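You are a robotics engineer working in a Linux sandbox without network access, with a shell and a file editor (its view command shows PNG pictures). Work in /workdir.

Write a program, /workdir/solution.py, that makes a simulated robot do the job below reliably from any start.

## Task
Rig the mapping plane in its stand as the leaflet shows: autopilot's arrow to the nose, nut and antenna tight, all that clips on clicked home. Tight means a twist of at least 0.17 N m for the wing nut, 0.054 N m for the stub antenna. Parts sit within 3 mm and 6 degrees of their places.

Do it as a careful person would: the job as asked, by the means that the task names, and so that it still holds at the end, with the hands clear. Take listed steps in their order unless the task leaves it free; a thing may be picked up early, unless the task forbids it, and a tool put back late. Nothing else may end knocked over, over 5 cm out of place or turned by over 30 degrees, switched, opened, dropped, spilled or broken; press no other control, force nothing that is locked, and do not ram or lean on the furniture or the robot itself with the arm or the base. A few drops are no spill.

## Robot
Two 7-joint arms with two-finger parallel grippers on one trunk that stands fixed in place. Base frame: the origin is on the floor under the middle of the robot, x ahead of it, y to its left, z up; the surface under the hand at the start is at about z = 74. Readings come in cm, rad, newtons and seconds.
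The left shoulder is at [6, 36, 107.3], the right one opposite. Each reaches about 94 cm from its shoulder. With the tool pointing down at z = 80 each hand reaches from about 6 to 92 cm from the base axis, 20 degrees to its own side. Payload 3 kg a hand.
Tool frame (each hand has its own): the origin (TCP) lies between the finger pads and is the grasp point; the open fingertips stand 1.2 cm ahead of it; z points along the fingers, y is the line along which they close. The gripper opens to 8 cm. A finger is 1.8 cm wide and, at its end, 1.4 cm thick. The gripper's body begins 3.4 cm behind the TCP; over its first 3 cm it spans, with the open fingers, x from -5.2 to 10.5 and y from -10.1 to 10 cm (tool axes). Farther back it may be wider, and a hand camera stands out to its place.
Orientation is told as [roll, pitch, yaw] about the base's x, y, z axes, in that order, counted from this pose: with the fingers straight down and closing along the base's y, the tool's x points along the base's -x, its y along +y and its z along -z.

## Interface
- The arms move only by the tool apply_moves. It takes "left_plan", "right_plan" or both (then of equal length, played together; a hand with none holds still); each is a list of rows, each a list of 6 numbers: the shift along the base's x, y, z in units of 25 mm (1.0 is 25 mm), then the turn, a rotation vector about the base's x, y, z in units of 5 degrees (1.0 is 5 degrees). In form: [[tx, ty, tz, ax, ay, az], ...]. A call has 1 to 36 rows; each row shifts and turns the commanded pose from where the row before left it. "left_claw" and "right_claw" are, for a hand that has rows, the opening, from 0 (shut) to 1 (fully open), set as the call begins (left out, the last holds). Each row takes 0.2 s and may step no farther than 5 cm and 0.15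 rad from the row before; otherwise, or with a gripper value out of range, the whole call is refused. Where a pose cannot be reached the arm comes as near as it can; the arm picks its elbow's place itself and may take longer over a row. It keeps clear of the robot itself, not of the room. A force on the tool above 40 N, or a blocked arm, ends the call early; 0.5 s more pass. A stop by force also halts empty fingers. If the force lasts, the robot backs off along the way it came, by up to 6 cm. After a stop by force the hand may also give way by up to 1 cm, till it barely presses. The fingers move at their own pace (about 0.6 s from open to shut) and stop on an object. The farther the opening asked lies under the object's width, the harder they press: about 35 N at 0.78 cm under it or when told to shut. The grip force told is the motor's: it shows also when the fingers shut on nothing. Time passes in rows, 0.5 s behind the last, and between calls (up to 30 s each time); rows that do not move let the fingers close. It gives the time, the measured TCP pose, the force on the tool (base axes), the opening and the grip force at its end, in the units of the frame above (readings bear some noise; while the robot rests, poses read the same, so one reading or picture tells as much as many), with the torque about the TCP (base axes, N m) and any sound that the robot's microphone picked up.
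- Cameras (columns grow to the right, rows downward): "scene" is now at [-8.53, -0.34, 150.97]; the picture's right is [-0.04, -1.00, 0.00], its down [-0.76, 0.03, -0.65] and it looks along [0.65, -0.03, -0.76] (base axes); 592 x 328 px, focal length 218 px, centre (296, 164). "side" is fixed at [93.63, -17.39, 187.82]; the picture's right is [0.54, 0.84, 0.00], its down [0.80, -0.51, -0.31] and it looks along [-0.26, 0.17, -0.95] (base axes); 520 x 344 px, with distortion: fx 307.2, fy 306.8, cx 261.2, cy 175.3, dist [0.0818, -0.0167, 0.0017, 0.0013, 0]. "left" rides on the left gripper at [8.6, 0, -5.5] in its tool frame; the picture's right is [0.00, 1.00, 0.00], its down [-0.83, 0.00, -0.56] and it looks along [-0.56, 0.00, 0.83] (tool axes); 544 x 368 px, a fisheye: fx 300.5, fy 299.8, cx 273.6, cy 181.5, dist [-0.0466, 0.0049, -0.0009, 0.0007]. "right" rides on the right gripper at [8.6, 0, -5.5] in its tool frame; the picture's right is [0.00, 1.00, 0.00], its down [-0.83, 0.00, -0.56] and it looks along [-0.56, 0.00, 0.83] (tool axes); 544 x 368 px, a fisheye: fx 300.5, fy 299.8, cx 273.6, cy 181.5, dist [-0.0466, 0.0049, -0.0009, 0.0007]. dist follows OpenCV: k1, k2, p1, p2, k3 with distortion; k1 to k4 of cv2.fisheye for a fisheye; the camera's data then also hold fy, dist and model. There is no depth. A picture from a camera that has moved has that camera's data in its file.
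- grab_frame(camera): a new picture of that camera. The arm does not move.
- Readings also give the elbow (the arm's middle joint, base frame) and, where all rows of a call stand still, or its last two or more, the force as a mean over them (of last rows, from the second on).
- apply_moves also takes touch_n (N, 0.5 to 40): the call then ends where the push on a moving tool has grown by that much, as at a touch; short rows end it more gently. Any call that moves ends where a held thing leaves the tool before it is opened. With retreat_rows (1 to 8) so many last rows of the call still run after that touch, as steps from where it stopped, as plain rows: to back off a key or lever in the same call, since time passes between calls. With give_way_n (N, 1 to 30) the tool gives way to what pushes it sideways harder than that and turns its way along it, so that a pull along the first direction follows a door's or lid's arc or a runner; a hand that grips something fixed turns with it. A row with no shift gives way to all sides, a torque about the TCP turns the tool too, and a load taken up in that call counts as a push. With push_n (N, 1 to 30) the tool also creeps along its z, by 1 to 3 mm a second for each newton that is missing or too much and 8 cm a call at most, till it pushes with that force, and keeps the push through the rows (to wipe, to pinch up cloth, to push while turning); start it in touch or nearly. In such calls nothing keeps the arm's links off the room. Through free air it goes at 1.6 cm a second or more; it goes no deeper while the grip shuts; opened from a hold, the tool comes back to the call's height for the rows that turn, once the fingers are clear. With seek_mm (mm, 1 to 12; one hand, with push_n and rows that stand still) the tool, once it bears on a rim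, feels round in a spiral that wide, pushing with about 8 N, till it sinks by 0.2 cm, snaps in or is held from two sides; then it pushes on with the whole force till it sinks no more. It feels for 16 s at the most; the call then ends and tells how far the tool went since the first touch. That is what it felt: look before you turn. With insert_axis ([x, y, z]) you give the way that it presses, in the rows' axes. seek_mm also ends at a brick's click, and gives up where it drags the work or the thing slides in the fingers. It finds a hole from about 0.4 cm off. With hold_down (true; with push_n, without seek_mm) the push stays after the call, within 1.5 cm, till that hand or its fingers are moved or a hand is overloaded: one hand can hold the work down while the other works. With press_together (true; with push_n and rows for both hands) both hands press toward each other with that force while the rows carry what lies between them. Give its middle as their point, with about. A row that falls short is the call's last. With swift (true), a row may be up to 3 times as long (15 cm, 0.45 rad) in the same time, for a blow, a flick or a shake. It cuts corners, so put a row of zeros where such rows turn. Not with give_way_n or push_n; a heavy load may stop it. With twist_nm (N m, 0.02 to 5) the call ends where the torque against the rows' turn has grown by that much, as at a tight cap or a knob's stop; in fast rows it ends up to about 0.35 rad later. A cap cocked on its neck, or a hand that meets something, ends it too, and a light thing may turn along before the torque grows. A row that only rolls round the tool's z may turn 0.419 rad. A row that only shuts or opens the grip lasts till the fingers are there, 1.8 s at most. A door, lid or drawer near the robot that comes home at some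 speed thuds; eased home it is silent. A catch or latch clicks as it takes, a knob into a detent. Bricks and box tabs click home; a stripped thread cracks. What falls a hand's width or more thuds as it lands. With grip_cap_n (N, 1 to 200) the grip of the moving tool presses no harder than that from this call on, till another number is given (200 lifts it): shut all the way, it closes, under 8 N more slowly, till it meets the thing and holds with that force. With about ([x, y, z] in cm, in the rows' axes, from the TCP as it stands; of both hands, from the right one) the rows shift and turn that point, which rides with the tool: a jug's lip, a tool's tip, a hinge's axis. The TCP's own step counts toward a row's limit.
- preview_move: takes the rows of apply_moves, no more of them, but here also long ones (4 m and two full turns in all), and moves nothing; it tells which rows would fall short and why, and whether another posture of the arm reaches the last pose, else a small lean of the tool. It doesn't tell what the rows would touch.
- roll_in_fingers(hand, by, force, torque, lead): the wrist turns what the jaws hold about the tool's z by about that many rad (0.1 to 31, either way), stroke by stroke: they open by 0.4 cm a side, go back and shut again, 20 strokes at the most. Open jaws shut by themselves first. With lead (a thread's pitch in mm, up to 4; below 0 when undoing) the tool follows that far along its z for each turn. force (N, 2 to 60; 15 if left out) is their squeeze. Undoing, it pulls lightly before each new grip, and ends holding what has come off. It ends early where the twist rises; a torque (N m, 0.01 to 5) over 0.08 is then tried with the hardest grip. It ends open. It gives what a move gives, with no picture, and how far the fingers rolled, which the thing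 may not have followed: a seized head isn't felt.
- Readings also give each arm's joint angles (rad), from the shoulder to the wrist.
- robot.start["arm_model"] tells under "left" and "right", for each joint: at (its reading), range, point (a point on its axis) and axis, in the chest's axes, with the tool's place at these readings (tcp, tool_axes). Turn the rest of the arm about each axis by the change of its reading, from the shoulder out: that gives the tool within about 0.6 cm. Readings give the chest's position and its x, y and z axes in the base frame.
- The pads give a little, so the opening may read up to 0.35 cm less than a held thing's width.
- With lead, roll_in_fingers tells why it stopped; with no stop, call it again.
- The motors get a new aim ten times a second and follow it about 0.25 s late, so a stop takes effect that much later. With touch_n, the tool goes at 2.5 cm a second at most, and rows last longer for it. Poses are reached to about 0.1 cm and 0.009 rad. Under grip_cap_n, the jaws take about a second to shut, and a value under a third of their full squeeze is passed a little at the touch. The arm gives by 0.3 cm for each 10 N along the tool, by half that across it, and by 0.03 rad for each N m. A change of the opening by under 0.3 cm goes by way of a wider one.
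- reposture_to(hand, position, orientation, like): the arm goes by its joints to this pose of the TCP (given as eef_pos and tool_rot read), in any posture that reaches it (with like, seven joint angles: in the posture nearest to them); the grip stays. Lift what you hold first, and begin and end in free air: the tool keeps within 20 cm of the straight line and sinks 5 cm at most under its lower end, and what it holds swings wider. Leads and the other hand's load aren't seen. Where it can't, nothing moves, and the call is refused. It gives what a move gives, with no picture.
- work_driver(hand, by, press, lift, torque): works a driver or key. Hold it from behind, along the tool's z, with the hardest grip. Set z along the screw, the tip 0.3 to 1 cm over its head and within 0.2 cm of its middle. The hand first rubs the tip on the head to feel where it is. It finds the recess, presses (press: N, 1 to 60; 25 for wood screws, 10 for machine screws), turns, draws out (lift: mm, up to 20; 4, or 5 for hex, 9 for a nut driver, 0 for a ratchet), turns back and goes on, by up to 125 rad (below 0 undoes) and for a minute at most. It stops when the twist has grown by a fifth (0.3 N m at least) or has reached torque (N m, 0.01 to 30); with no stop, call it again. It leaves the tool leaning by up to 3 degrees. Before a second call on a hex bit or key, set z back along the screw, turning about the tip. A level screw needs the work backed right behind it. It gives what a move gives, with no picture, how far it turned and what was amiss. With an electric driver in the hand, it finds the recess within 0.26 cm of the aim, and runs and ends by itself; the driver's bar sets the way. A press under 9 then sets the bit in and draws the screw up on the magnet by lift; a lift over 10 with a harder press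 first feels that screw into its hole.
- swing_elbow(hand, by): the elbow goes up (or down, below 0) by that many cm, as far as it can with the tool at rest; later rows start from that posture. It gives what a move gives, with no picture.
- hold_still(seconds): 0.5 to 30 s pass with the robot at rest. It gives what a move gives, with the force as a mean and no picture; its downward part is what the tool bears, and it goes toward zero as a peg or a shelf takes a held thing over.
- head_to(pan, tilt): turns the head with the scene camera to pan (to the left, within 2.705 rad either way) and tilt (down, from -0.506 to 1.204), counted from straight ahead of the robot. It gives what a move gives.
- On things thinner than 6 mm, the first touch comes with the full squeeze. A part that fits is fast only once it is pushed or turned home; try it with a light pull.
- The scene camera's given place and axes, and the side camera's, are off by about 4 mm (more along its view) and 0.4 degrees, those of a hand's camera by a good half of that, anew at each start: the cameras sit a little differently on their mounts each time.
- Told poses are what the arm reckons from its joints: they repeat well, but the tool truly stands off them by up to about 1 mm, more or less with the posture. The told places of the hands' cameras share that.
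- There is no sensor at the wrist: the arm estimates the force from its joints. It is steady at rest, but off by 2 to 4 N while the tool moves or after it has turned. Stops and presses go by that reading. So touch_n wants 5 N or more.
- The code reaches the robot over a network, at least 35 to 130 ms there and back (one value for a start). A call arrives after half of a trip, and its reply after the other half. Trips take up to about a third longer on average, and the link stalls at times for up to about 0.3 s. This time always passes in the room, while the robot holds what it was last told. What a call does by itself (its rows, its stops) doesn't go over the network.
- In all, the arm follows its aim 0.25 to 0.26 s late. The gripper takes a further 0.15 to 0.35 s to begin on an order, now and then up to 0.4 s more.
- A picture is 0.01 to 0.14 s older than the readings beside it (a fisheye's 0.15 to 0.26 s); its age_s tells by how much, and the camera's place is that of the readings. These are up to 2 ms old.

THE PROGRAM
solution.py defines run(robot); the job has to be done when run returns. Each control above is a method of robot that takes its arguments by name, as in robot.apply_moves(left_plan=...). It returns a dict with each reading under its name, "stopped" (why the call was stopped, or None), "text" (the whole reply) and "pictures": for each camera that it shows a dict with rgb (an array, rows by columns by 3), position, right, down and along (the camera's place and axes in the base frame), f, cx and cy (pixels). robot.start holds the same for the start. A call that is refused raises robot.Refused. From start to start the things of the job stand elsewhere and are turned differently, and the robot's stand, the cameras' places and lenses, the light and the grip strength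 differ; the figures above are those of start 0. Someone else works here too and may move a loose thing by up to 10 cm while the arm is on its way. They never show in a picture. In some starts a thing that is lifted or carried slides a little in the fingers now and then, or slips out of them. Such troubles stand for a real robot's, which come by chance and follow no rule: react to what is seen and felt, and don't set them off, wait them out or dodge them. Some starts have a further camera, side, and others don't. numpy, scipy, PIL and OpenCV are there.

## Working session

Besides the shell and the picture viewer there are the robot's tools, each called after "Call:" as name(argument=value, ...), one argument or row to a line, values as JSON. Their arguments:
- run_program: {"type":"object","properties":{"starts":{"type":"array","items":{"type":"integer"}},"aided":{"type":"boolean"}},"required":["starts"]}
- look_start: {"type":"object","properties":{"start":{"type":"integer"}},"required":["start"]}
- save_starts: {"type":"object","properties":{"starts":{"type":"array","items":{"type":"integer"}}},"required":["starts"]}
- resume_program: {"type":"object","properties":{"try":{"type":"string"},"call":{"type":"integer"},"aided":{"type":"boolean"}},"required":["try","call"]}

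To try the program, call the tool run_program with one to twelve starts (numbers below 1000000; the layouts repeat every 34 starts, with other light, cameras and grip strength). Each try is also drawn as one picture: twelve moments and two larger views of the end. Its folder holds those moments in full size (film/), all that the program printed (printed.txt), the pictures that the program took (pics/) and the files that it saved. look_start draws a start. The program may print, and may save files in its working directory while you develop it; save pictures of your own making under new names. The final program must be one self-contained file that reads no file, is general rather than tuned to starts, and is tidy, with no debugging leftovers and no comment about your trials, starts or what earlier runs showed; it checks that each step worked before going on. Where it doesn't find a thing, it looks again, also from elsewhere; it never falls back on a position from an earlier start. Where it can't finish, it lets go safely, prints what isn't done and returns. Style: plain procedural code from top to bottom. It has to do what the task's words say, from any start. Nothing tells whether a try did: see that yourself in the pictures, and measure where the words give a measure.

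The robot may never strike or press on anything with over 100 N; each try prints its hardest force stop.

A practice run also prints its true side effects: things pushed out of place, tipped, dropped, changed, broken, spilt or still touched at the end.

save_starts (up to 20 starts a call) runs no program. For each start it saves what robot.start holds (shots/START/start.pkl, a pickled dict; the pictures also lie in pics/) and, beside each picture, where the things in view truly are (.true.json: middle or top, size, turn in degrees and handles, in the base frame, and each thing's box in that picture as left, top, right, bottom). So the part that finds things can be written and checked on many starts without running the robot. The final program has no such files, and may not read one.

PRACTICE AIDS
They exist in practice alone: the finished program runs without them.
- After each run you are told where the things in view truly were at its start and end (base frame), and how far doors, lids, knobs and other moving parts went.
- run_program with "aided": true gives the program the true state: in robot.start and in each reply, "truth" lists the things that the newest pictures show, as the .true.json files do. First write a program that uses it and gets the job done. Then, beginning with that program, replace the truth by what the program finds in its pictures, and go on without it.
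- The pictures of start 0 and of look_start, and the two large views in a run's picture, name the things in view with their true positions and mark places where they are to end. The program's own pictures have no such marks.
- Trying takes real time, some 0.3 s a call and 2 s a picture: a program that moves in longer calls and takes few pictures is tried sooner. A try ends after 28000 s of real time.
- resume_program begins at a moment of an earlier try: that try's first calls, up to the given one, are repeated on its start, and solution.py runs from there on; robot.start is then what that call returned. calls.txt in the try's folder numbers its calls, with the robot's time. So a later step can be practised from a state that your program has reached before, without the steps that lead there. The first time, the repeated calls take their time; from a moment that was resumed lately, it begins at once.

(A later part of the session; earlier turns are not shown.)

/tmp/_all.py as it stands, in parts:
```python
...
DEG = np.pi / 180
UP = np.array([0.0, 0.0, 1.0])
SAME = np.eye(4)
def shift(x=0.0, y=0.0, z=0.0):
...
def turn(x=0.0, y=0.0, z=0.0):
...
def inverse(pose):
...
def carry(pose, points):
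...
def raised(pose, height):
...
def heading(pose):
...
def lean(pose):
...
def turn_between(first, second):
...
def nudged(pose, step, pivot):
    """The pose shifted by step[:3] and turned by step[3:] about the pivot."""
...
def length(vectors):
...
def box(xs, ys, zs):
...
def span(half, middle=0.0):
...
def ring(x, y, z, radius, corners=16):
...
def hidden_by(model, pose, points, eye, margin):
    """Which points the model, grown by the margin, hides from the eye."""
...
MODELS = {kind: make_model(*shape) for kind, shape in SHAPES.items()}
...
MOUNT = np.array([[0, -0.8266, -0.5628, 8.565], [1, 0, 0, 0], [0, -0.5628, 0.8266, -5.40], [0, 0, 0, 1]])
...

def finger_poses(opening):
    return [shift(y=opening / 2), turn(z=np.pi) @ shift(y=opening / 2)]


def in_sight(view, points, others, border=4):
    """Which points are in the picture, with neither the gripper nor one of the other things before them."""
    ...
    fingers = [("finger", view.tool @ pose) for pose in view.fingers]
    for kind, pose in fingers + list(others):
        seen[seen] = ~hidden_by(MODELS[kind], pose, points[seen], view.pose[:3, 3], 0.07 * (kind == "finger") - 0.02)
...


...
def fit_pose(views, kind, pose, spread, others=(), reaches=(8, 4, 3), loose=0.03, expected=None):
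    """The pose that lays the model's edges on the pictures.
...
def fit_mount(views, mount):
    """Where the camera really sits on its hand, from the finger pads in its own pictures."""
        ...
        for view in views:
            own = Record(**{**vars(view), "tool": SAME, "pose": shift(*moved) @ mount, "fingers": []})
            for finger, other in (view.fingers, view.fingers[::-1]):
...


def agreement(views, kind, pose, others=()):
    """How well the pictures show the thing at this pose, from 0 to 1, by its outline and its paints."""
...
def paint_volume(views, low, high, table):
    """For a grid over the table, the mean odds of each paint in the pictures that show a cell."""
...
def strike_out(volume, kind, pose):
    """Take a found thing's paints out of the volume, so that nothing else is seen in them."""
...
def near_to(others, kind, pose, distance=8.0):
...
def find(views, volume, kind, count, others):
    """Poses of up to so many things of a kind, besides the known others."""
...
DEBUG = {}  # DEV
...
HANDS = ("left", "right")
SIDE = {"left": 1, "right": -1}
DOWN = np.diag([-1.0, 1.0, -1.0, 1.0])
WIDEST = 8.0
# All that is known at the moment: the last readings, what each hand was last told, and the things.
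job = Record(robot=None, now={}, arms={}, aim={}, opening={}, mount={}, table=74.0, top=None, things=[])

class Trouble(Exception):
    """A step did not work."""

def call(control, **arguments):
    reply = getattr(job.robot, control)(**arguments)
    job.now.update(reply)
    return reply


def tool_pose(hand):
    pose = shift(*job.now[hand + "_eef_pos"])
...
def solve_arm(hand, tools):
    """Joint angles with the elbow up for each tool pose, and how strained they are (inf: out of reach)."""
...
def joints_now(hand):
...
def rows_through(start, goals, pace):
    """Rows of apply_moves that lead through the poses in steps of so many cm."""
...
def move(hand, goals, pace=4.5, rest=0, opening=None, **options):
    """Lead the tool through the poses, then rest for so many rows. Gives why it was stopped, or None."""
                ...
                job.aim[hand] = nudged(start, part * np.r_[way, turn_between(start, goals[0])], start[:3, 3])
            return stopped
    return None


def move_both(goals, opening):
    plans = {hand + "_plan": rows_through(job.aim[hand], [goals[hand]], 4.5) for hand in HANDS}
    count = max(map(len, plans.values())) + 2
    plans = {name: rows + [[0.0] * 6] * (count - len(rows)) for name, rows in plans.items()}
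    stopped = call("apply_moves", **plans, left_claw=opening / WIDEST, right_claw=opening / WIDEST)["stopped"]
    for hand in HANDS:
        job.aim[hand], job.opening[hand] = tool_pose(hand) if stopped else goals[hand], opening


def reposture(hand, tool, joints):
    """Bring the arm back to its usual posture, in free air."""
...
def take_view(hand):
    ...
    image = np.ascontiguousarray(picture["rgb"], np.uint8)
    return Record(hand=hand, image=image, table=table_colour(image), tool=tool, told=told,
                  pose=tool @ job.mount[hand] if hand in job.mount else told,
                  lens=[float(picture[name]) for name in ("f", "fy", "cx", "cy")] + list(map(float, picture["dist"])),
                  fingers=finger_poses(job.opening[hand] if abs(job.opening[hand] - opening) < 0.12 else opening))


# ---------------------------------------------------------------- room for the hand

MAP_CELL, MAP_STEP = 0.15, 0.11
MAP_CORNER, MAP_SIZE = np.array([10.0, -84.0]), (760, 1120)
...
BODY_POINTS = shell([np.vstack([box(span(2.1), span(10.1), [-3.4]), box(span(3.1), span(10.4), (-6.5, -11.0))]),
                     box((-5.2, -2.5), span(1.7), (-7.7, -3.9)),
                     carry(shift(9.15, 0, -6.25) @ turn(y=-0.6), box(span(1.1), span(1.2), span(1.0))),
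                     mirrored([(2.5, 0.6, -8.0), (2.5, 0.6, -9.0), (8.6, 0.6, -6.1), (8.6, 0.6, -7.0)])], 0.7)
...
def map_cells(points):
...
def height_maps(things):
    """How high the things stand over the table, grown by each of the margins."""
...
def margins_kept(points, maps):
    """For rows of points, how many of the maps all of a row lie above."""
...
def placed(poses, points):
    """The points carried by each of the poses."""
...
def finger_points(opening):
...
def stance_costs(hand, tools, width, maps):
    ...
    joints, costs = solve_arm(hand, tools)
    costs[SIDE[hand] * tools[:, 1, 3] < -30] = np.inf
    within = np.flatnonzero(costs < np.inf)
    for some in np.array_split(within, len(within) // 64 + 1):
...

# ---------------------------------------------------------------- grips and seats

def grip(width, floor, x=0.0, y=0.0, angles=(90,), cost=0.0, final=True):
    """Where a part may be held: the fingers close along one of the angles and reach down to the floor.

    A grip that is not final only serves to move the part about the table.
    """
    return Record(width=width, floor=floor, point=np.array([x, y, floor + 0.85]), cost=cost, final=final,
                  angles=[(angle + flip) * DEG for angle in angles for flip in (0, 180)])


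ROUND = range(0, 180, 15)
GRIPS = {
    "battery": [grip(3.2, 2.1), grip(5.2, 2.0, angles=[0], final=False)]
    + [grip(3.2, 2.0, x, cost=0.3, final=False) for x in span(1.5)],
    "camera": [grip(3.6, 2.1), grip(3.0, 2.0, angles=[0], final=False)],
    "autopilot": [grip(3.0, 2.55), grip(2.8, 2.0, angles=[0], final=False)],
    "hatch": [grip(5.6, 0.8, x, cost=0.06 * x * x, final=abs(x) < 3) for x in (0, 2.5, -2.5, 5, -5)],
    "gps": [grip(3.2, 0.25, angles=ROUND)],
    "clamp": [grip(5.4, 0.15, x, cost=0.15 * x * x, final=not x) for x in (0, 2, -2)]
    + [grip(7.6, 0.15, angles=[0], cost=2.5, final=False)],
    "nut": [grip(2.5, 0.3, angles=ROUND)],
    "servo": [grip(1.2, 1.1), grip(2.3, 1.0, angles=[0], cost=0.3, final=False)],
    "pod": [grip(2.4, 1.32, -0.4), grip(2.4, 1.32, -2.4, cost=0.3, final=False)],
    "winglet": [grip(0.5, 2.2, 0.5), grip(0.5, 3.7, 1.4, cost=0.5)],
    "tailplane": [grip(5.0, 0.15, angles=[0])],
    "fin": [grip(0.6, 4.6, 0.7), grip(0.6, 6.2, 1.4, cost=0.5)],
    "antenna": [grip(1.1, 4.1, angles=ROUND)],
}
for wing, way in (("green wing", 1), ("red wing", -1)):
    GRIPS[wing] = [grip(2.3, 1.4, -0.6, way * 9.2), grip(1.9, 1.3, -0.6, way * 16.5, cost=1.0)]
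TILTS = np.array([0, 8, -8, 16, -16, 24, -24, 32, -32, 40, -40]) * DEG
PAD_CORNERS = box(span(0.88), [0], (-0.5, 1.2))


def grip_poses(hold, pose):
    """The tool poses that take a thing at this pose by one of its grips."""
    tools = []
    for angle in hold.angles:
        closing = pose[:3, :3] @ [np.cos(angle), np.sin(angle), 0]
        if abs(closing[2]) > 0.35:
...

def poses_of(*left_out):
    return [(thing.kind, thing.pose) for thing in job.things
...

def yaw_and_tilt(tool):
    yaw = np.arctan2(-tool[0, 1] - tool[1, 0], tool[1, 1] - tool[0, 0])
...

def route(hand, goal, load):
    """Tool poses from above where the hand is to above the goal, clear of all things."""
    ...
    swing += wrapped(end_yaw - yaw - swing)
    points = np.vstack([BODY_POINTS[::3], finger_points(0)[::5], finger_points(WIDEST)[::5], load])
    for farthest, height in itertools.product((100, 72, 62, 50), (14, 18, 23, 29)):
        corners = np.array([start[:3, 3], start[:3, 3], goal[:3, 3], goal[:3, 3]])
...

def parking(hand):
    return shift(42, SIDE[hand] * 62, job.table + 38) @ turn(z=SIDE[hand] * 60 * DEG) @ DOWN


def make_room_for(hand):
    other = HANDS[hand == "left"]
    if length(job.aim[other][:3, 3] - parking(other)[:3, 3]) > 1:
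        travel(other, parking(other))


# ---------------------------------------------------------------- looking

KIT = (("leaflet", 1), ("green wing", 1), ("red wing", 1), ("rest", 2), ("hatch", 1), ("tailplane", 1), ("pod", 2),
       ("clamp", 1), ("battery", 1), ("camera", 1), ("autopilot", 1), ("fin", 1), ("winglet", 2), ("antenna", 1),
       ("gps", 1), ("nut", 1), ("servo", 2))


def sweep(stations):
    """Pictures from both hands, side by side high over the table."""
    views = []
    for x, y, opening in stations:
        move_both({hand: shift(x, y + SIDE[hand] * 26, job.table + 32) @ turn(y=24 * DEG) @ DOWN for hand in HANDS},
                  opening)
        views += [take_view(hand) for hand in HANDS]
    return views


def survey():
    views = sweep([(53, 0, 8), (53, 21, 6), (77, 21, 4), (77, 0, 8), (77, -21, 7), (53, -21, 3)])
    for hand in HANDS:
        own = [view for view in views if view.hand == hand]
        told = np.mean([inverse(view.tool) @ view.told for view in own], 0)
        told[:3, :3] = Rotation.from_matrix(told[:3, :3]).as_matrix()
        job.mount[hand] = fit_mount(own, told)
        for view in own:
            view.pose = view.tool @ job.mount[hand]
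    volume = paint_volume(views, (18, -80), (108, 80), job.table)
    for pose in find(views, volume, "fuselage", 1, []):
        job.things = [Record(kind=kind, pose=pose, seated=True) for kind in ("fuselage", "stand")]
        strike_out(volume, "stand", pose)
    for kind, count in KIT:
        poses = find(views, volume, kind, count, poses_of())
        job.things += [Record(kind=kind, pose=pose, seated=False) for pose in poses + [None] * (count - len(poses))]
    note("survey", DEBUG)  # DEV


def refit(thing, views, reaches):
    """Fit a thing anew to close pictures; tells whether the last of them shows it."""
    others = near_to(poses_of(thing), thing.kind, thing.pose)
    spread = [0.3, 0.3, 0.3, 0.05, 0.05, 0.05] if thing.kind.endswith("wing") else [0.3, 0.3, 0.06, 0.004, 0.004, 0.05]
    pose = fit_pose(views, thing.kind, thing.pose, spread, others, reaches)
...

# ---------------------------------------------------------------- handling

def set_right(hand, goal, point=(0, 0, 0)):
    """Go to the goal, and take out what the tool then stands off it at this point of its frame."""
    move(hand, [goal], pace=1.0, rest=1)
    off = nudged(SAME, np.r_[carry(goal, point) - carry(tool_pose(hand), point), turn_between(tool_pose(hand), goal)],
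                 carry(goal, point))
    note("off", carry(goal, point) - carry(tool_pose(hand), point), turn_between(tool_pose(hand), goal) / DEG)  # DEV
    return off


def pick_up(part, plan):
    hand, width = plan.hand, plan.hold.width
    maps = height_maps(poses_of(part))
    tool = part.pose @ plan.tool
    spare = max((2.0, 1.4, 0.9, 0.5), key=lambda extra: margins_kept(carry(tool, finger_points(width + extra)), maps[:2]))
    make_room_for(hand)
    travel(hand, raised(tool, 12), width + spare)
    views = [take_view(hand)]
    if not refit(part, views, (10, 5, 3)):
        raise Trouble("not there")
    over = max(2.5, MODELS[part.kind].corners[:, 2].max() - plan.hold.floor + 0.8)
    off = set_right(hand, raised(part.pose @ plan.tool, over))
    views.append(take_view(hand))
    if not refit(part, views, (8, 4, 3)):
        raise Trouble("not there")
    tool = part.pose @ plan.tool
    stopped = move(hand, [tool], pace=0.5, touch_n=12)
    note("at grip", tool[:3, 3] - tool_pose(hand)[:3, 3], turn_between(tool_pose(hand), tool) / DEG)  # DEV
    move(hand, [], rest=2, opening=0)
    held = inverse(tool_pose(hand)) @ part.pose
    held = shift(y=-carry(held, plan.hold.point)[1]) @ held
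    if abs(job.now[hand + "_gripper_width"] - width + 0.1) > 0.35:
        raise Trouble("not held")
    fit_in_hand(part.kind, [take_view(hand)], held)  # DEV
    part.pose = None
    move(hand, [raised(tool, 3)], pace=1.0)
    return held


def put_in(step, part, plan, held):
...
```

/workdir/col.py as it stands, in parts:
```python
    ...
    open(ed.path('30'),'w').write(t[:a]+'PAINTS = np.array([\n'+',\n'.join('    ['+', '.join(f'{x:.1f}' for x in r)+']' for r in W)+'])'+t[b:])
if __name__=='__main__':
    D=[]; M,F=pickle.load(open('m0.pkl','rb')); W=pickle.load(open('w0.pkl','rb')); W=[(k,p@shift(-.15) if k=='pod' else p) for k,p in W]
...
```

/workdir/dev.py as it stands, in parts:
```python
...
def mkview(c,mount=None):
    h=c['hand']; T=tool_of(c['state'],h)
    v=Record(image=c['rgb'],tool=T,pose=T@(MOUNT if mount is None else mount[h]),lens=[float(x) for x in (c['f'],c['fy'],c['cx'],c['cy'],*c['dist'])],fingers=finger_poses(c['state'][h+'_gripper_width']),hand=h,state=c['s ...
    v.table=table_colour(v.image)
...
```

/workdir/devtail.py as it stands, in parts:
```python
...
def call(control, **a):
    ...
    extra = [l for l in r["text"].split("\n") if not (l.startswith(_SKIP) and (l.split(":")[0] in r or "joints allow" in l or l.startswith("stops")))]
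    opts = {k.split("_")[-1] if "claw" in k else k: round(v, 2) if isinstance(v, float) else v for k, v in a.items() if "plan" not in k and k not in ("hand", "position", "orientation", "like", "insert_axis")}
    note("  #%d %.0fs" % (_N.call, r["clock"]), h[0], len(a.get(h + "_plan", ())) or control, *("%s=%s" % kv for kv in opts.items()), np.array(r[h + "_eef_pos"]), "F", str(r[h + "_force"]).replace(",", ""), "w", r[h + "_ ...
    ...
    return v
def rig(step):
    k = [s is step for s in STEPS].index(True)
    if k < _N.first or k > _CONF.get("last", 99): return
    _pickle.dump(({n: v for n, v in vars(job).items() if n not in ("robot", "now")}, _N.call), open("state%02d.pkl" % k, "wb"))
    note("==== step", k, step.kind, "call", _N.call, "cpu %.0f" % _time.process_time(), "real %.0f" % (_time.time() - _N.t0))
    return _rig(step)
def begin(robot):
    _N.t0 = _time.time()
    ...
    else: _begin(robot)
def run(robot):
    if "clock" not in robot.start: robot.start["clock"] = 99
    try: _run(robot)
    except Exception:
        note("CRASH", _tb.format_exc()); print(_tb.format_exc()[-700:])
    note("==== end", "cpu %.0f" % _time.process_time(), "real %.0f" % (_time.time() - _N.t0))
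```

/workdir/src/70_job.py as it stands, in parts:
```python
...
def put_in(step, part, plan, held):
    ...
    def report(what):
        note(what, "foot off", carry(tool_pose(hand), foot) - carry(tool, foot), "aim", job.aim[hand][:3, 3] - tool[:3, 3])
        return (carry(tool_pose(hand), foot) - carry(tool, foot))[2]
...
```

View /workdir/runs/007_start0/film.png

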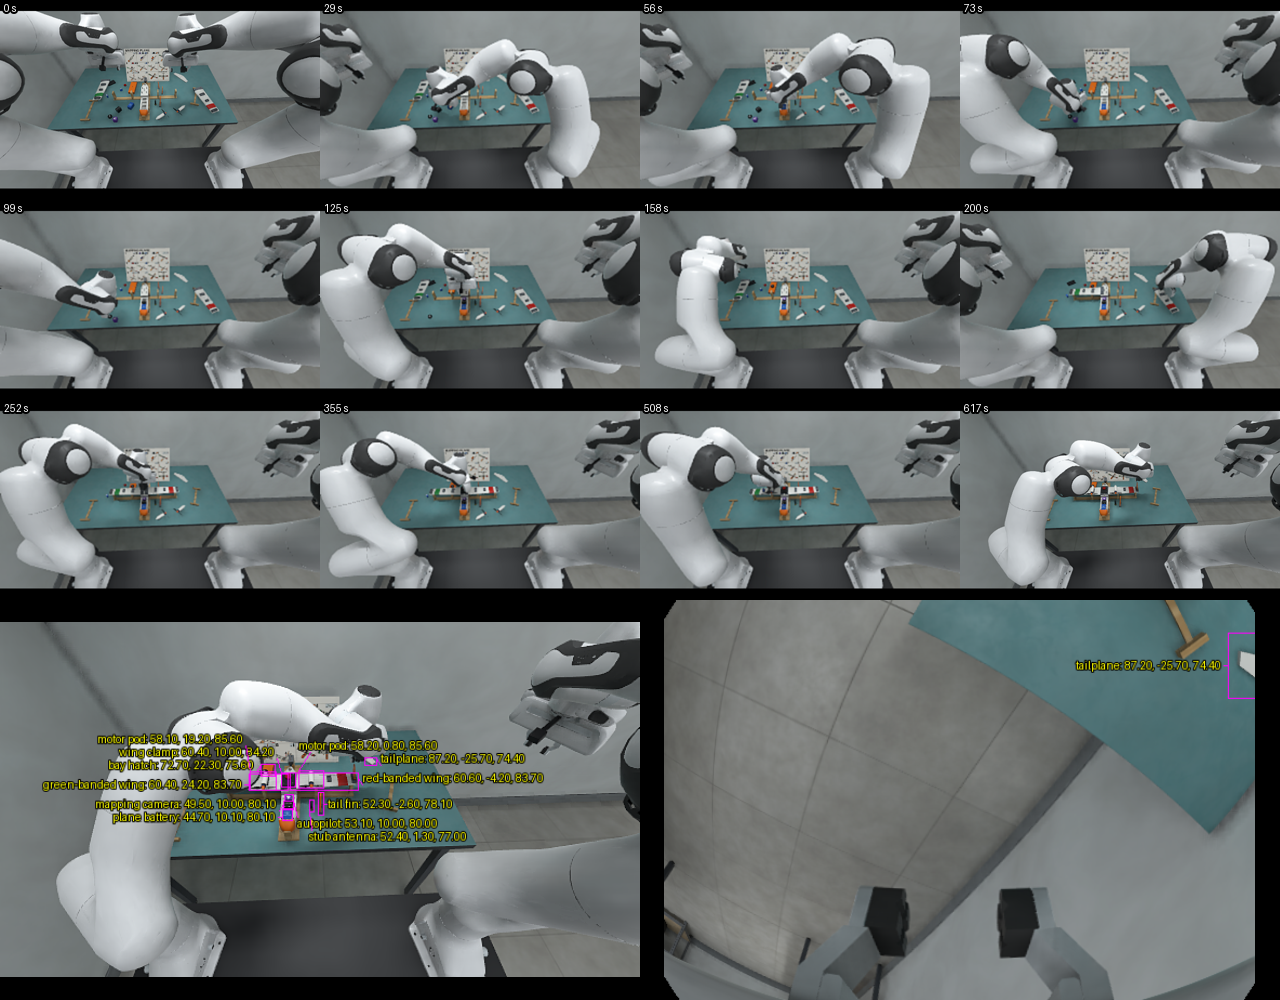

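```bash
cd /workdir && sed -i 's/^    opts = {/    extra = [l.replace("the force on the tool changed by as much as was asked", "touch").replace("; the commanded pose now lies on the row'"'"'s line, as far along as the tool got", "").replace("stopped in ", "").replace(" hand)", ")") for l in extra]\n    opts = {/' devtail.py
S="s/stopped in row \([0-9]*\) ([a-z]* hand): the force on the tool changed by as much as was asked; the commanded pose now lies on the row's line, as far along as the tool got/T\1/"
cat runs/007_start*/log.txt | sed "$S" | grep "|" | sed 's/.*| //; s/T[0-9]*//' | sort | uniq -c; awk '/==== step 8 /,/==== step 9 /' runs/007_start0/log.txt | sed "$S" | tail -16; grep -E "^====|^touch|^seek|^press|^rolled|lick" runs/007_start3/log.txt | sed 's/ foot off//; s/ aim.*//; s/.*lick.*/CLICK/; s/call.*//' | tr '\n' ' ' | sed 's/====/\n/g';  grep -h "in hand" runs/007_start*/log.txt | cut -c9-; grep -h "refit fus" runs/007_start3/log.txt
```

```text
     65 
      1 fingers rolled: 15.708 strokes: 6
      1 fingers rolled: 16.581 strokes: 6
      1 fingers rolled: 5.445 strokes: 4 stopped: the twist at the wrist rose to the torque asked for
      8 heard: snap 
      1 the left tool went since the first touch: [-0.26, 0.16, -1.82] stopped in row 4 (left hand): it sank and bears again, or is held from two sides; the commanded pose is now the measured one
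      1 the left tool went since the first touch: [0.12, 0.02, -0.85] stopped in row 4 (left hand): it sank and bears again, or is held from two sides; the commanded pose is now the measured one
      1 the right tool went since the first touch: [0.1, -0.03, -1.29] heard: snap stopped in row 4 (right hand): it sank and bears again, or is held from two sides; the commanded pose is now the measured one
above foot off [0.09 -0.01 1.44] aim [0.10 0.01 1.42]
  #184 292s l 17 touch_n=6 [60.53 10.06 86.54] F [-2.0 0.3 0.4] w 2.37 | T10
touch foot off [0.06 -0.04 0.62] aim [0.10 0.02 0.62]
  #185 355s l roll_in_fingers by=20 force=20 torque=0.22 lead=1.0 [60.40 10.03 86.39] F [-3.6 0.4 -0.5] w 3.78 | fingers rolled: 16.581 strokes: 6
rolled foot off [-0.07 -0.08 0.47] aim [0.10 0.02 0.62]
  #186 419s l roll_in_fingers by=20 force=20 torque=0.22 lead=1.0 [60.44 9.92 86.25] F [-1.1 0.4 0.3] w 3.78 | fingers rolled: 15.708 strokes: 6
rolled foot off [-0.02 -0.20 0.33] aim [0.10 0.02 0.62]
  #187 457s l roll_in_fingers by=20 force=20 torque=0.22 lead=1.0 [60.42 10.01 86.16] F [-1.7 -0.3 -1.7] w 3.79 | fingers rolled: 5.445 strokes: 4 stopped: the twist at the wrist rose to the torque asked for
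rolled foot off [-0.04 -0.09 0.24] aim [0.10 0.02 0.62]
  #188 458s l 2 claw=0.4 [60.42 10.01 86.16] F [-1.4 -0.1 -1.6] w 3.19
open foot off [-0.04 -0.09 0.24] aim [-0.05 -0.08 0.24]
  #189 460s l 6 [60.37 9.99 92.12] F [-1.0 -1.6 0.5] w 3.19
up foot off [-0.09 -0.11 6.20] aim [-0.05 -0.08 6.24]
  view 60
refit nut [-0.16 -0.12 -0.01] [0.03 -0.12 -0.01] 0.93
==== step 9 servo call 190 cpu 11 real 808

 step 0 battery  touch [-0.05 -0.00 0.10] press [-0.05 -0.00 0.10] press [-0.05 0.01 0.10] 
 step 1 camera  touch [0.05 -0.02 0.00] press [0.03 -0.02 -0.01] press [0.04 -0.01 0.00] 
 step 2 autopilot  touch [0.10 -0.02 0.04] press [0.09 -0.00 0.04] press [0.09 0.03 0.04] 
 step 3 hatch  touch [0.07 0.00 2.12] seek [-0.06 0.01 1.16] press [-0.05 0.01 1.16] press [-0.05 0.01 1.16] 
 step 4 gps  touch [0.08 0.08 1.57] seek [0.08 0.02 0.23] press [0.08 0.02 0.23] press [0.08 0.03 0.23] 
 step 5 green wing  touch [-0.02 -0.03 2.33] seek [-0.14 0.20 0.01] press [-0.14 0.19 0.01] press [-0.14 0.19 0.01] 
 step 6 red wing  touch [0.05 0.03 0.21] press [0.07 -0.01 0.21] press [0.07 -0.01 0.20] 
 step 7 clamp  touch [0.01 -0.03 0.17] press [0.02 0.04 0.17] press [0.03 0.03 0.17] 
 step 8 nut  
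 step 9 servo  touch [0.05 -0.02 0.09] press [0.05 -0.00 0.09] press [0.05 0.02 0.08] 
 step 10 servo  
 step 11 pod  
 step 12 pod  
 step 13 winglet  touch [-0.02 -0.00 0.07] press [-0.02 -0.00 0.07] press [-0.01 -0.00 0.07] 
 step 14 winglet  touch [0.08 0.03 0.03] press [0.03 0.05 0.03] press [0.07 0.04 0.03] 
 step 15 tailplane  
 step 16 fin  touch [-0.03 0.01 0.09] press [-0.04 0.02 0.10] press [-0.04 0.03 0.10] 
 step 17 antenna  
 end cpu 13 real 771 battery wide [0.00 0.01 -0.09] [0.02 0.97 -0.12] tight [-0.00 0.00 -0.08] [0.06 0.97 -0.06] 0.88
battery wide [-0.05 0.00 -0.01] [-0.03 -0.58 -0.08] tight [-0.03 0.00 -0.01] [-0.00 -0.53 -0.07] 0.95
camera wide [-0.02 -0.01 -0.02] [0.47 -0.55 -0.27] tight [-0.01 -0.01 -0.02] [0.38 -0.57 -0.23] 0.93
camera wide [-0.01 -0.02 -0.03] [0.10 -0.52 -0.48] tight [-0.01 -0.02 -0.03] [0.13 -0.52 -0.31] 0.92
autopilot wide [-0.06 -0.02 0.06] [0.74 0.44 -0.18] tight [-0.02 -0.02 0.04] [0.53 0.36 -0.06] 0.80
autopilot wide [-0.09 -0.02 0.09] [0.60 1.79 -0.01] tight [-0.03 -0.02 0.05] [0.45 0.57 -0.01] 0.85
gps wide [0.00 0.02 0.00] [1.14 0.71 0.56] tight [0.00 0.02 0.00] [0.38 0.64 0.15] 0.83
gps wide [0.06 -0.02 -0.06] [-1.76 0.98 -0.58] tight [0.02 -0.01 -0.04] [-0.42 0.47 -0.11] 0.84
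green wing wide [-0.00 -0.01 -0.03] [-0.05 0.02 0.03] tight [-0.00 -0.01 -0.02] [-0.04 0.02 0.03] 0.79
green wing wide [-0.01 -0.01 -0.02] [-0.04 0.04 -0.00] tight [-0.00 -0.01 -0.02] [-0.04 0.04 -0.00] 0.75
red wing wide [-0.01 -0.01 -0.01] [0.05 -0.18 -0.09] tight [-0.00 -0.01 -0.01] [0.05 -0.17 -0.09] 0.84
red wing wide [0.01 -0.01 -0.01] [0.06 -0.31 -0.04] tight [0.00 -0.01 -0.01] [0.06 -0.29 -0.04] 0.71
clamp wide [0.01 -0.01 0.03] [0.00 -0.14 -0.14] tight [0.00 -0.01 0.03] [0.00 -0.13 -0.14] 0.79
clamp wide [0.00 -0.01 0.04] [0.03 -0.16 -0.09] tight [0.00 -0.01 0.04] [0.02 -0.16 -0.09] 0.97
nut wide [0.33 -0.00 -0.25] [0.13 3.90 -0.06] tight [0.00 -0.01 -0.05] [0.00 2.04 -0.00] 0.95
nut wide [0.27 -0.01 -0.21] [-0.53 3.63 0.23] tight [0.05 -0.03 -0.08] [-0.71 2.11 0.03] 0.98
servo wide [0.29 -0.01 -0.29] [0.09 -1.48 0.04] tight [0.02 -0.01 0.01] [0.12 -0.20 -0.08] 0.86
servo wide [0.26 -0.01 -0.18] [0.19 1.26 -0.07] tight [0.07 -0.01 -0.04] [-0.04 0.35 0.01] 0.82
pod wide [0.08 0.01 0.02] [-0.00 0.63 0.77] tight [0.03 0.01 0.01] [-0.12 0.27 0.67] 0.66
pod wide [0.07 0.01 0.02] [0.04 0.42 0.61] tight [0.03 0.01 0.02] [-0.03 0.32 0.54] 0.58
pod wide [0.07 -0.01 -0.02] [0.02 0.39 -0.05] tight [0.03 -0.01 -0.01] [0.00 0.26 -0.07] 0.60
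pod wide [0.07 -0.01 -0.01] [-0.07 0.38 -0.08] tight [0.04 -0.01 -0.01] [-0.09 0.27 -0.08] 0.57
winglet wide [0.05 0.02 -0.10] [-0.38 -2.91 -0.58] tight [-0.00 0.01 -0.02] [-0.40 0.09 -0.29] 0.78
winglet wide [0.14 -0.00 -0.11] [0.03 0.99 -0.31] tight [0.03 -0.01 0.02] [0.02 0.74 -0.25] 0.81
winglet wide [0.33 -0.02 0.05] [0.34 5.40 -0.12] tight [0.00 -0.02 -0.02] [0.35 -1.71 -0.01] 0.39
winglet wide [0.31 -0.03 -0.40] [0.24 -0.05 0.16] tight [0.03 -0.01 -0.11] [0.22 0.72 -0.14] 0.67
battery wide [0.03 -0.02 -0.02] [-0.11 -0.32 0.48] tight [0.02 -0.02 -0.02] [-0.11 -0.22 0.36] 0.53
battery wide [0.03 -0.02 -0.02] [-0.33 0.42 0.49] tight [0.02 -0.01 -0.02] [-0.19 0.51 0.30] 0.46
camera wide [-0.03 -0.01 -0.04] [0.36 0.44 0.59] tight [-0.01 0.00 -0.05] [0.18 0.53 0.21] 0.81
camera wide [0.01 -0.01 -0.11] [-0.05 1.70 0.09] tight [0.00 -0.01 -0.10] [-0.06 1.64 0.06] 0.90
autopilot wide [0.00 -0.00 0.00] [-0.26 1.20 -0.02] tight [0.00 -0.00 0.00] [-0.20 1.11 0.02] 0.62
autopilot wide [0.03 -0.00 -0.02] [-0.24 1.31 0.24] tight [0.02 -0.00 -0.02] [-0.22 1.27 0.16] 0.71
hatch wide [-0.00 -0.00 -0.04] [0.47 -0.14 0.19] tight [-0.00 -0.01 -0.03] [0.15 -0.04 0.17] 0.89
hatch wide [-0.01 -0.01 -0.02] [0.05 -0.34 0.14] tight [-0.01 -0.01 -0.02] [0.02 -0.33 0.14] 0.89
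gps wide [0.11 -0.02 -0.11] [-1.78 2.46 0.19] tight [0.02 -0.01 -0.06] [-0.39 1.76 0.01] 0.82
gps wide [0.07 -0.00 -0.09] [-0.63 0.48 -0.08] tight [0.00 -0.01 -0.03] [-0.85 -0.90 -0.02] 0.93
green wing wide [-0.02 -0.00 -0.01] [0.04 -0.02 -0.04] tight [-0.01 -0.00 -0.01] [0.04 -0.01 -0.03] 0.69
green wing wide [0.09 0.00 0.29] [-0.36 2.40 -0.06] tight [0.05 0.00 0.28] [-0.37 2.35 -0.07] 0.67
red wing wide [0.11 0.01 -0.02] [0.04 0.35 -0.07] tight [0.05 0.00 -0.02] [0.01 0.31 -0.12] 0.79
red wing wide [0.10 0.01 -0.02] [0.03 0.40 -0.11] tight [0.06 0.01 -0.02] [0.02 0.36 -0.13] 0.67
clamp wide [-0.00 0.00 -0.01] [0.19 0.07 0.10] tight [-0.00 0.00 -0.01] [0.14 0.07 0.07] 0.88
clamp wide [-0.02 -0.00 -0.00] [-0.08 -0.10 -0.07] tight [-0.01 -0.00 -0.00] [-0.08 -0.09 -0.06] 0.91
servo wide [0.14 0.01 -0.07] [-0.16 0.97 -0.31] tight [0.02 -0.00 0.01] [0.03 1.06 -0.15] 0.52
servo wide [0.20 0.00 -0.13] [-0.29 -0.81 0.05] tight [0.04 0.00 0.01] [-0.26 0.28 0.02] 0.49
winglet wide [0.03 -0.02 -0.15] [0.98 -1.17 -0.86] tight [-0.01 -0.02 -0.09] [0.68 -0.82 -0.43] 0.65
winglet wide [-0.02 -0.01 -0.08] [0.53 -0.25 -0.72] tight [-0.01 -0.02 -0.08] [0.45 -0.17 -0.54] 0.71
winglet wide [0.29 0.01 -0.31] [-0.32 -4.74 0.51] tight [0.02 0.01 -0.02] [-0.11 -0.19 0.20] 0.64
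winglet wide [0.24 0.01 -0.27] [-0.20 -0.35 0.33] tight [0.04 0.00 -0.05] [-0.20 -0.31 0.35] 0.65
fin wide [0.14 0.01 -0.12] [-0.32 -1.08 0.12] tight [0.03 0.01 -0.04] [-0.35 -0.64 0.10] 0.55
fin wide [0.09 0.00 -0.09] [-0.29 -0.83 -0.06] tight [0.03 0.00 -0.05] [-0.29 -0.54 -0.04] 0.68
refit fuselage [-0.11 -0.12 0.03] [-0.01 0.12 -0.16] 0.19
refit fuselage [-0.09 -0.14 0.05] [-0.00 0.18 -0.14] 0.19
refit fuselage [0.05 -0.02 -0.02] [-0.02 0.16 0.05] 0.18
refit fuselage [0.05 -0.02 0.01] [-0.06 0.22 0.05] 0.28
refit fuselage [-0.20 -0.08 -0.00] [-0.09 0.13 -0.01] 0.15
refit fuselage [-0.23 -0.13 -0.01] [-0.29 0.47 -0.13] 0.39
refit fuselage [0.09 0.07 -0.00] [-0.01 0.02 0.14] 0.04
refit fuselage [0.12 0.07 0.00] [-0.01 0.02 0.14] 0.04
refit fuselage [0.37 -0.05 0.01] [0.01 -0.06 -0.09] 0.32
refit fuselage [-0.04 0.05 -0.01] [-0.00 -0.03 0.08] 0.23
refit fuselage [-0.05 0.16 0.00] [0.00 -0.01 0.39] 0.17
refit fuselage [-0.06 0.16 0.01] [0.04 -0.02 0.34] 0.12
refit fuselage [-0.15 0.08 0.02] [-0.00 -0.07 0.32] 0.30
refit fuselage [-0.01 -0.01 0.03] [0.03 -0.03 -0.18] 0.26
refit fuselage [0.15 -0.03 0.01] [-0.00 -0.05 -0.33] 0.70
refit fuselage [-0.01 -0.00 0.01] [0.03 -0.08 0.04] 0.51
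```

```bash
cd /workdir && grep -hE "^====|snap" runs/007_start*/log.txt | sed 's/.*touch_n=\([0-9]*\).*snap.*/SNAP\1/; s/.*seek.*snap.*/SNAPSEEK/; s/call.*//; s/==== step//' | tr '\n' ' '; cat > ov.py <<'E'
"""ov.py run view[:kind[,kind]] ... : draw things as known at that view (refitted if kind ends in +)"""
from dev import *
ims=[]; size=540
for a in sys.argv[1:]:
    if '_start' in a: V=runviews(a); continue
    if a[0]=='s': size=int(a[1:]); continue
    n,_,ks=a.partition(':'); v=V[int(n)]; items=[]
    for k in filter(None,ks.split(',')):
        for i,(kk,p) in enumerate(v.things):
            if p is not None and (kk.startswith(k.rstrip('+')) or k=='all'):
                o=[t for j,t in enumerate(v.things) if j!=i and t[1] is not None]
                if k[-1]=='+': p=fit_pose([v],kk,p,[.3,.3,.05,.004,.004,.02],o)
                items.append((kk,p))
    im=overlay(v,items,size,[t for t in v.things if t[1] is not None and t[0] not in [k for k,_ in items]],box=(0,0,544,368)); cv2.putText(im,n,(25,20),0,.6,(255,255,0),2); ims.append(im)
stack(ims,W=1640)
E
grep -B1 "refit fus" runs/007_start3/log.txt | grep view | tr -d '\n'; python ov.py 007_start3 17:fus+ 29:fus+ 35:fus+ 36 47:fus+ 59:fus+; python - <<'E'
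from dev import *
V=runviews('007_start3'); print([V[i].table for i in (1,14,17,29,35,36,47,59)])
E
```

```text
 0 battery   1 camera   2 autopilot   3 hatch   4 gps  SNAP6  5 green wing   6 red wing   7 clamp   8 nut   9 servo   10 servo   11 pod  SNAP6  12 pod  SNAP6  13 winglet  SNAP6  14 winglet  SNAP6  15 tailplane   16 fin   17 antenna  ==== end cpu 14 real 1061  0 battery   1 camera   2 autopilot   3 hatch   4 gps  SNAPSEEK  5 green wing   6 red wing   7 clamp   8 nut   9 servo   10 servo   11 pod   12 pod   13 winglet  SNAP6  14 winglet  SNAP6  15 tailplane   16 fin  SNAP6  17 antenna  ==== end cpu 13 real 771   view 16  view 17  view 22  view 23  view 28  view 29  view 34  view 35  view 46  view 47  view 52  view 53  view 58  view 59  view 82  view 83[array([ 94., 127., 128.]), array([ 90., 132., 138.]), array([ 98., 145., 152.]), array([ 87.5, 129. , 134. ]), array([107., 147., 147.]), array([103., 142., 142.]), array([101., 138., 138.]), array([109., 149., 149.])]
```

View /workdir/v/a.png

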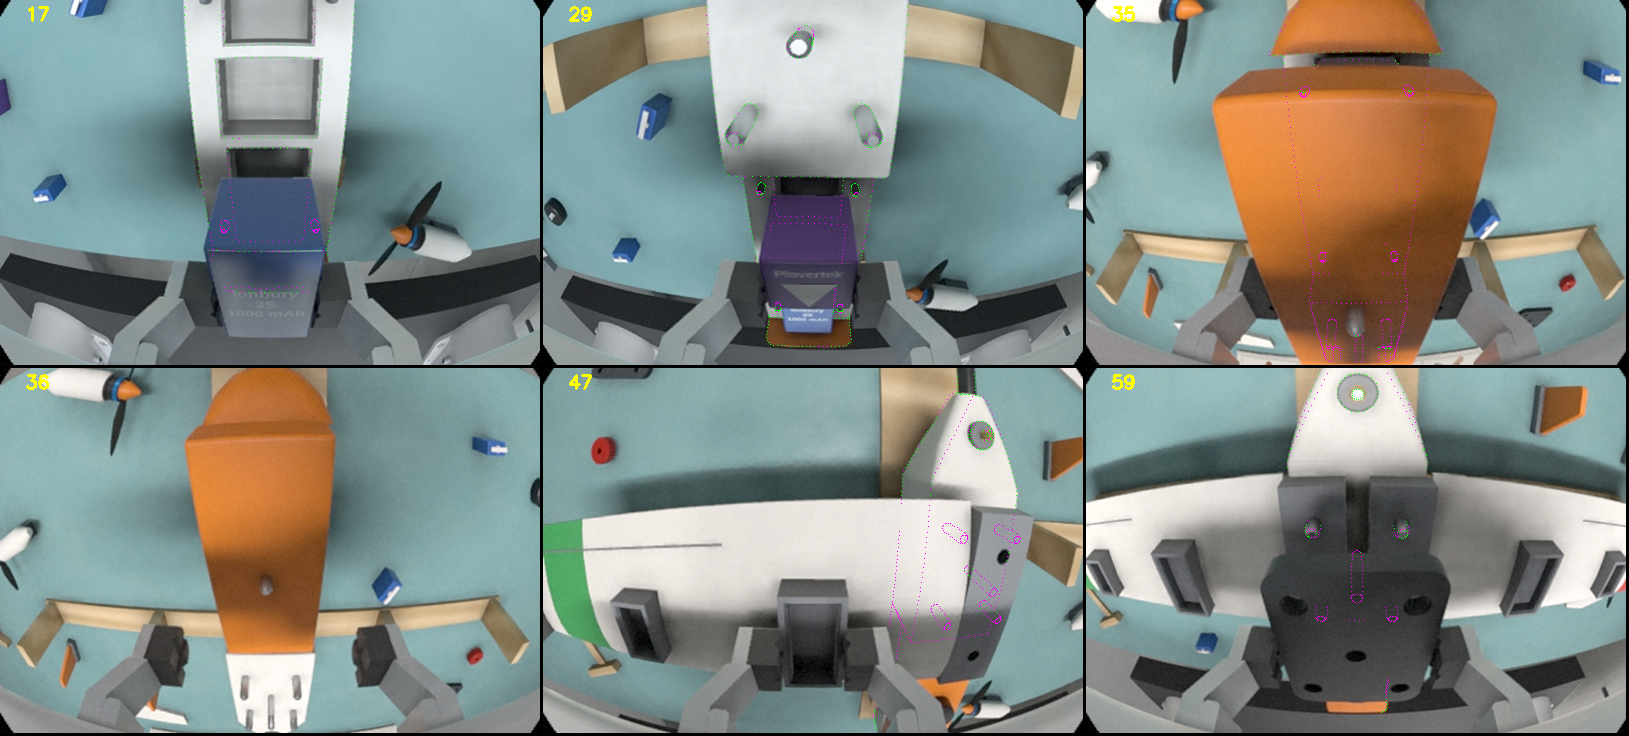

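```bash
cd /workdir && python - <<'E'
from ed import *
sub('for kind, pose in fingers + list(others):','for kind, pose in fingers + view.load + list(others):')
sub('''own = Record(**{**vars(view), "tool": SAME, "pose": shift(*moved) @ mount, "fingers": []})''','''own = changed(view, tool=SAME, pose=shift(*moved) @ mount, fingers=[])''')
sub('''def finger_poses(''','''def changed(record, **values):
    return Record(**{**vars(record), **values})


def finger_poses(''')
sub('table=74.0, top=None, things=[])','table=74.0, top=None, things=[],\n             hand="left", load=None, heard="")')
rep('''
def call(control, **arguments):
    reply = getattr(job.robot, control)(**arguments)
    job.now.update(reply)
    job.heard += "".join(line for line in reply["text"].splitlines() if line.startswith("heard"))
    return reply
''')
sub('''            return stopped
    return None
''','''            return stopped
    if "push_n" in options or length(tool_pose(hand)[:3, 3] - job.aim[hand][:3, 3]) > 1.0:
        job.aim[hand] = tool_pose(hand)
    return None
''')
rep('''
def move_both(goals, opening):
    plans = {hand + "_plan": rows_through(job.aim[hand], [goals[hand]], 4.5) for hand in HANDS}
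    count = max(map(len, plans.values())) + 1
    plans = {name: rows + [[0.0] * 6] * (count - len(rows)) for name, rows in plans.items()}
    stopped = call("apply_moves", **plans, left_claw=opening / WIDEST, right_claw=opening / WIDEST)["stopped"]
    for hand in HANDS:
        short = stopped or length(tool_pose(hand)[:3, 3] - goals[hand][:3, 3]) > 1.0
        job.aim[hand], job.opening[hand] = tool_pose(hand) if short else goals[hand], opening
''')
sub('''tool=tool, told=told,
''','''tool=tool, told=told,
                  load=[(job.load.part.kind, tool @ job.load.held)] if job.load else [],
''')
sub('''    costs[SIDE[hand] * tools[:, 1, 3] < -30] = np.inf
''','''    across = np.maximum(-SIDE[hand] * tools[:, 1, 3], 0)
    costs += np.where(across > 28, np.inf, 0.015 * across)
''')
t=open(path('60')).read(); a=t.index('# ---------------------------------------------------------------- grips and seats')
open(path('60'),'w').write(t[:a]+'''# ---------------------------------------------------------------- grips and seats

def grip(width, floor, x=0.0, y=0.0, angles=(90,), rise=0, cost=0.0, final=True):
    """Where a part may be held: the fingers close along one of the angles and reach down to the floor.

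    A grip that is not final only serves to move the part about the table.
    """
    ways = [(turn(z=angle * DEG) @ turn(y=rise * DEG))[:3, 0] * sign for angle in angles for sign in (1, -1)]
    return Record(width=width, floor=floor, point=np.array([x, y, floor + 0.85]), ways=ways, cost=cost, final=final)


def box_grips(long, wide, floor):
    """Across a box, or else lengthways or over two corners, which lie in the pads' grooves."""
    corner = np.arctan2(wide, long) / DEG
    return [grip(wide, floor), grip(long, floor, angles=[0], cost=0.2, final=False),
            grip(np.hypot(long, wide) - 0.1, floor, angles=[corner, -corner], cost=2.5, final=False)]


WINGS = (("green wing", 1), ("red wing", -1))
ROUND = range(0, 180, 15)
GRIPS = {
    "battery": box_grips(5.2, 3.2, 2.1) + [grip(3.2, 2.1, x, cost=0.4, final=False) for x in span(1.5)],
    "camera": box_grips(3.0, 3.6, 2.1),
    "autopilot": box_grips(2.8, 3.0, 2.5),
    "hatch": [grip(5.6, floor, x, cost=0.06 * x * x + floor - 0.7, final=abs(x) < 3)
              for x in (0, 2.5, -2.5, 5, -5) for floor in (0.7, 1.5)],
    "gps": [grip(3.2, 0.25, angles=ROUND)],
    **{wing: [grip(2.3, 1.4, -0.6, way * 9.2), grip(1.9, 1.3, -0.6, way * 16.5, cost=1.0)] for wing, way in WINGS},
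    "clamp": [grip(5.4, 0.17, x, cost=0.15 * x * x, final=not x) for x in (0, 2, -2)]
    + [grip(7.6, 0.17, angles=[0], cost=2.5, final=False)],
    "nut": [grip(2.5, 0.3, angles=ROUND)],
    "servo": box_grips(2.3, 1.2, 1.1),
    "pod": [grip(2.4, 1.32, -0.4), grip(2.4, 1.32, -2.4, cost=0.3, final=False)]
    + [grip(2.4, 1.32, x, rise=rise, cost=0.8, final=False) for x in (0, -2.4) for rise in (12, -12, 21, -21)],
    "winglet": [grip(0.5, 2.2, 0.5), grip(0.5, 3.6, 1.2, cost=0.6), grip(0.5, 4.6, 1.6, cost=1.2, final=False)],
    "tailplane": [grip(5.0, 0.15, angles=[0])],
    "fin": [grip(0.6, 4.6, 0.7), grip(0.6, 6.2, 1.3, cost=0.6), grip(0.6, 7.3, 1.6, cost=1.2, final=False)],
    "antenna": [grip(1.1, 4.1, angles=ROUND), grip(1.1, 2.6, angles=ROUND, final=False)],
}
TILTS = np.array([0, 8, -8, 16, -16, 24, -24, 32, -32, 38, -38]) * DEG
PAD_CORNERS = box(span(0.88), [0], (-0.5, 1.2))

# Where the shut fingers may bear on a flat part to slide it over the table.
SLIDE_POINTS = {"hatch": [(x, 0, 2.4) for x in (2, -2, 5, -5)], "clamp": [(0, 0, 0.8), (0, 1.5, 0.8), (0, -1.5, 0.8)],
                "tailplane": [(0, 0, 0.8), (1.5, 0, 0.8), (-1.5, 0, 0.8), (0.8, 6, 0.8), (0.8, -6, 0.8)],
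                "gps": [(0, 0, 1.4)], "nut": [(0, 0, 1.5)]}


def seat(kind, base, x, y, z, depth, turns=(0,)):
    """A step of the leaflet: the part's place on its base, how deep it goes in, and the turns that look alike."""
    return Record(kind=kind, base=base, place=shift(x, y, z), depth=depth, turns=[turn(z=a * DEG) for a in turns])


EITHER_WAY, ANY_WAY = (0, 180), range(0, 360, 15)
STEPS = [seat("battery", "fuselage", -15.6, 0, 4.35, 1.8, EITHER_WAY),
         seat("camera", "fuselage", -10.9, 0, 4.35, 1.8, EITHER_WAY),
         seat("autopilot", "fuselage", -7.35, 0, 4.35, 1.8),
         seat("hatch", "fuselage", -12.0, 0, 6.17, 2.4, EITHER_WAY),
         seat("gps", "hatch", 0, 0, 2.37, 0.9, ANY_WAY),
         *[seat(wing, "fuselage", 0, 0, 8.58, 2.0) for wing, _ in WINGS],
         seat("clamp", "fuselage", 0, 0, 9.78, 1.85, EITHER_WAY),
         seat("nut", "fuselage", 0, 0, 10.58, 1.05, ANY_WAY),
         *[seat("servo", wing, -0.6, way * 16.49, 1.38, 0.8, EITHER_WAY) for wing, way in WINGS],
         *[seat("pod", wing, -0.6, way * 9.2, 1.36, 0.8) for wing, way in WINGS],
         *[seat("winglet", wing, -0.6, way * 26.58, 1.4, 0.8) for wing, way in WINGS],
         seat("tailplane", "fuselage", 16.02, 0, 7.95, 2.0),
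         seat("fin", "fuselage", 16.02, 0, 8.75, 1.2),
         seat("antenna", "fuselage", 7.8, 0, 8.7, 0.9, ANY_WAY)]
TWIST = {"nut": 0.17, "antenna": 0.054}
CLIPS = ("gps", "pod", "winglet", "fin")


def grip_poses(hold, pose):
    """The tool poses that take a thing at this pose by one of its grips."""
    tools = []
    for way in hold.ways:
        closing = pose[:3, :3] @ way
        if abs(closing[2]) > 0.38:
            continue
        along = closing * closing[2] - UP
        along /= length(along)
        upright = shift(*carry(pose, hold.point))
        upright[:3, :3] = np.transpose([np.cross(closing, along), closing, along])
        for tilt in TILTS:
            tool = upright @ turn(y=tilt) @ shift(z=-0.35)
            if lean(pose) < 35 * DEG:
                tool = shift(*pose[:3, 2] * (hold.floor - carry(inverse(pose) @ tool, PAD_CORNERS)[:, 2].min())) @ tool
            lowest = carry(tool, PAD_CORNERS)[:, 2].min() - abs(closing[2]) * (hold.width / 2 + 1.9)
            tools.append(raised(tool, max(job.table + 0.12 - lowest, 0)))
    return np.array(tools).reshape(-1, 4, 4)


def slant(tools):
    return np.arccos(np.clip(-tools[..., 2, 2], -1, 1))


def is_covered(kind, pose, others):
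    """Whether a wing or the tailplane reaches over the thing."""
    points = carry(pose, MODELS[kind].skin[MODELS[kind].skin_picks])
    return any(hidden_by(MODELS[other], place, points, points[0] + 1e4 * UP, 0.2).any()
               for other, place in others if other.endswith(("wing", "tailplane")) and place[2, 3] > job.table - 1
               and carry(place, MODELS[other].middle)[2] > points[:, 2].mean() + 0.5)


def pick_options(kind, pose, others, final, count=8):
    """For each hand and grip, the best tool poses that take the thing, with their costs and joints."""
    if is_covered(kind, pose, others):
        return []
    maps, options = height_maps(others), []
    with_itself = height_maps([(kind, pose)])[1:2]
    for hold in (hold for hold in GRIPS[kind] if hold.final or not final):
        tools = grip_poses(hold, pose)
        if final:
            tools = tools[-tools[:, :3, 2] @ pose[:3, 2] > np.cos((2 if kind in TWIST else 26) * DEG)]
        tools = tools[margins_kept(placed(tools, BODY_POINTS), with_itself) > 0]
        for hand in HANDS if len(tools) else ():
            costs, joints = stance_costs(hand, tools, hold.width, maps)
            costs += hold.cost + 1.5 * slant(tools) + 0.15 * (hand != job.hand)
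            best = np.argsort(costs)[:min(count, np.isfinite(costs).sum())]
            if len(best):
                options.append(Record(hand=hand, hold=hold, tools=tools[best], costs=costs[best], joints=joints[best]))
    return options


def pick_cost(kind, pose, others):
    return min((option.costs[0] for option in pick_options(kind, pose, others, False, 1)), default=np.inf)


def carry_plans(kind, pose, goals, others, final):
    """Ways to take a thing from its pose to one of the goals, the best first."""
    options = sorted(pick_options(kind, pose, others, final, 8 if final else 4), key=lambda option: option.costs[0])
    maps, plans = height_maps(others), []
    for option in options if final else options[:4]:
        ends = (np.asarray(goals) @ inverse(pose) @ option.tools[:, None]).reshape(-1, 4, 4)
        costs, joints = stance_costs(option.hand, ends, option.hold.width, maps)
        swing = np.abs(joints - np.repeat(option.joints, len(goals), 0)).max(1)
        costs += np.repeat(option.costs, len(goals)) + (6.0 if final else 0.5) * slant(ends) ** 2 + 0.1 * swing
        plans += [Record(hand=option.hand, hold=option.hold, tool=inverse(pose) @ option.tools[k // len(goals)],
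                         goal=goals[k % len(goals)], cost=costs[k]) for k in np.flatnonzero(costs < np.inf)]
    return sorted(plans, key=lambda plan: plan.cost)


# ---------------------------------------------------------------- planning ahead

def poses_of(*left_out):
    return [(thing.kind, thing.pose) for thing in job.things
            if thing.pose is not None and not any(thing is other for other in left_out)]


def thing_called(kind):
    return next(thing for thing in job.things if thing.kind == kind)


def loose_parts():
    return [thing for thing in job.things if thing.kind in GRIPS and not thing.seated and thing.pose is not None]


def middle_of(thing):
    return carry(thing.pose, MODELS[thing.kind].middle)


def seat_pose(step):
    base = thing_called(step.base)
    if base.seated:
        return base.pose @ step.place
    return seat_pose(next(other for other in STEPS if other.kind == step.base)) @ step.place


def seat_plans(part, pose, others):
    step = STEPS[part.step]
    return carry_plans(part.kind, pose, [seat_pose(step) @ alike for alike in step.turns], others, True)


def rigged_up_to(number):
    """The things that stay, with the plane as it is before this step."""
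    return ([(kind, pose) for kind, pose in poses_of() if kind not in GRIPS]
            + [(step.kind, seat_pose(step)) for step in STEPS[:number]])


def would_be_shut_in(part, number):
    """Whether this step would leave a loose part hard to get at."""
    step = STEPS[number]
    if not near_to([(step.kind, seat_pose(step))], part.kind, part.pose, 14.0):
        return False
    after = pick_cost(part.kind, part.pose, rigged_up_to(number + 1))
    return after > 2.2 and after >= pick_cost(part.kind, part.pose, rigged_up_to(number)) + 0.8 and (
        after < np.inf or step.kind.endswith("wing") or pick_cost(part.kind, part.pose, rigged_up_to(number)) < np.inf)


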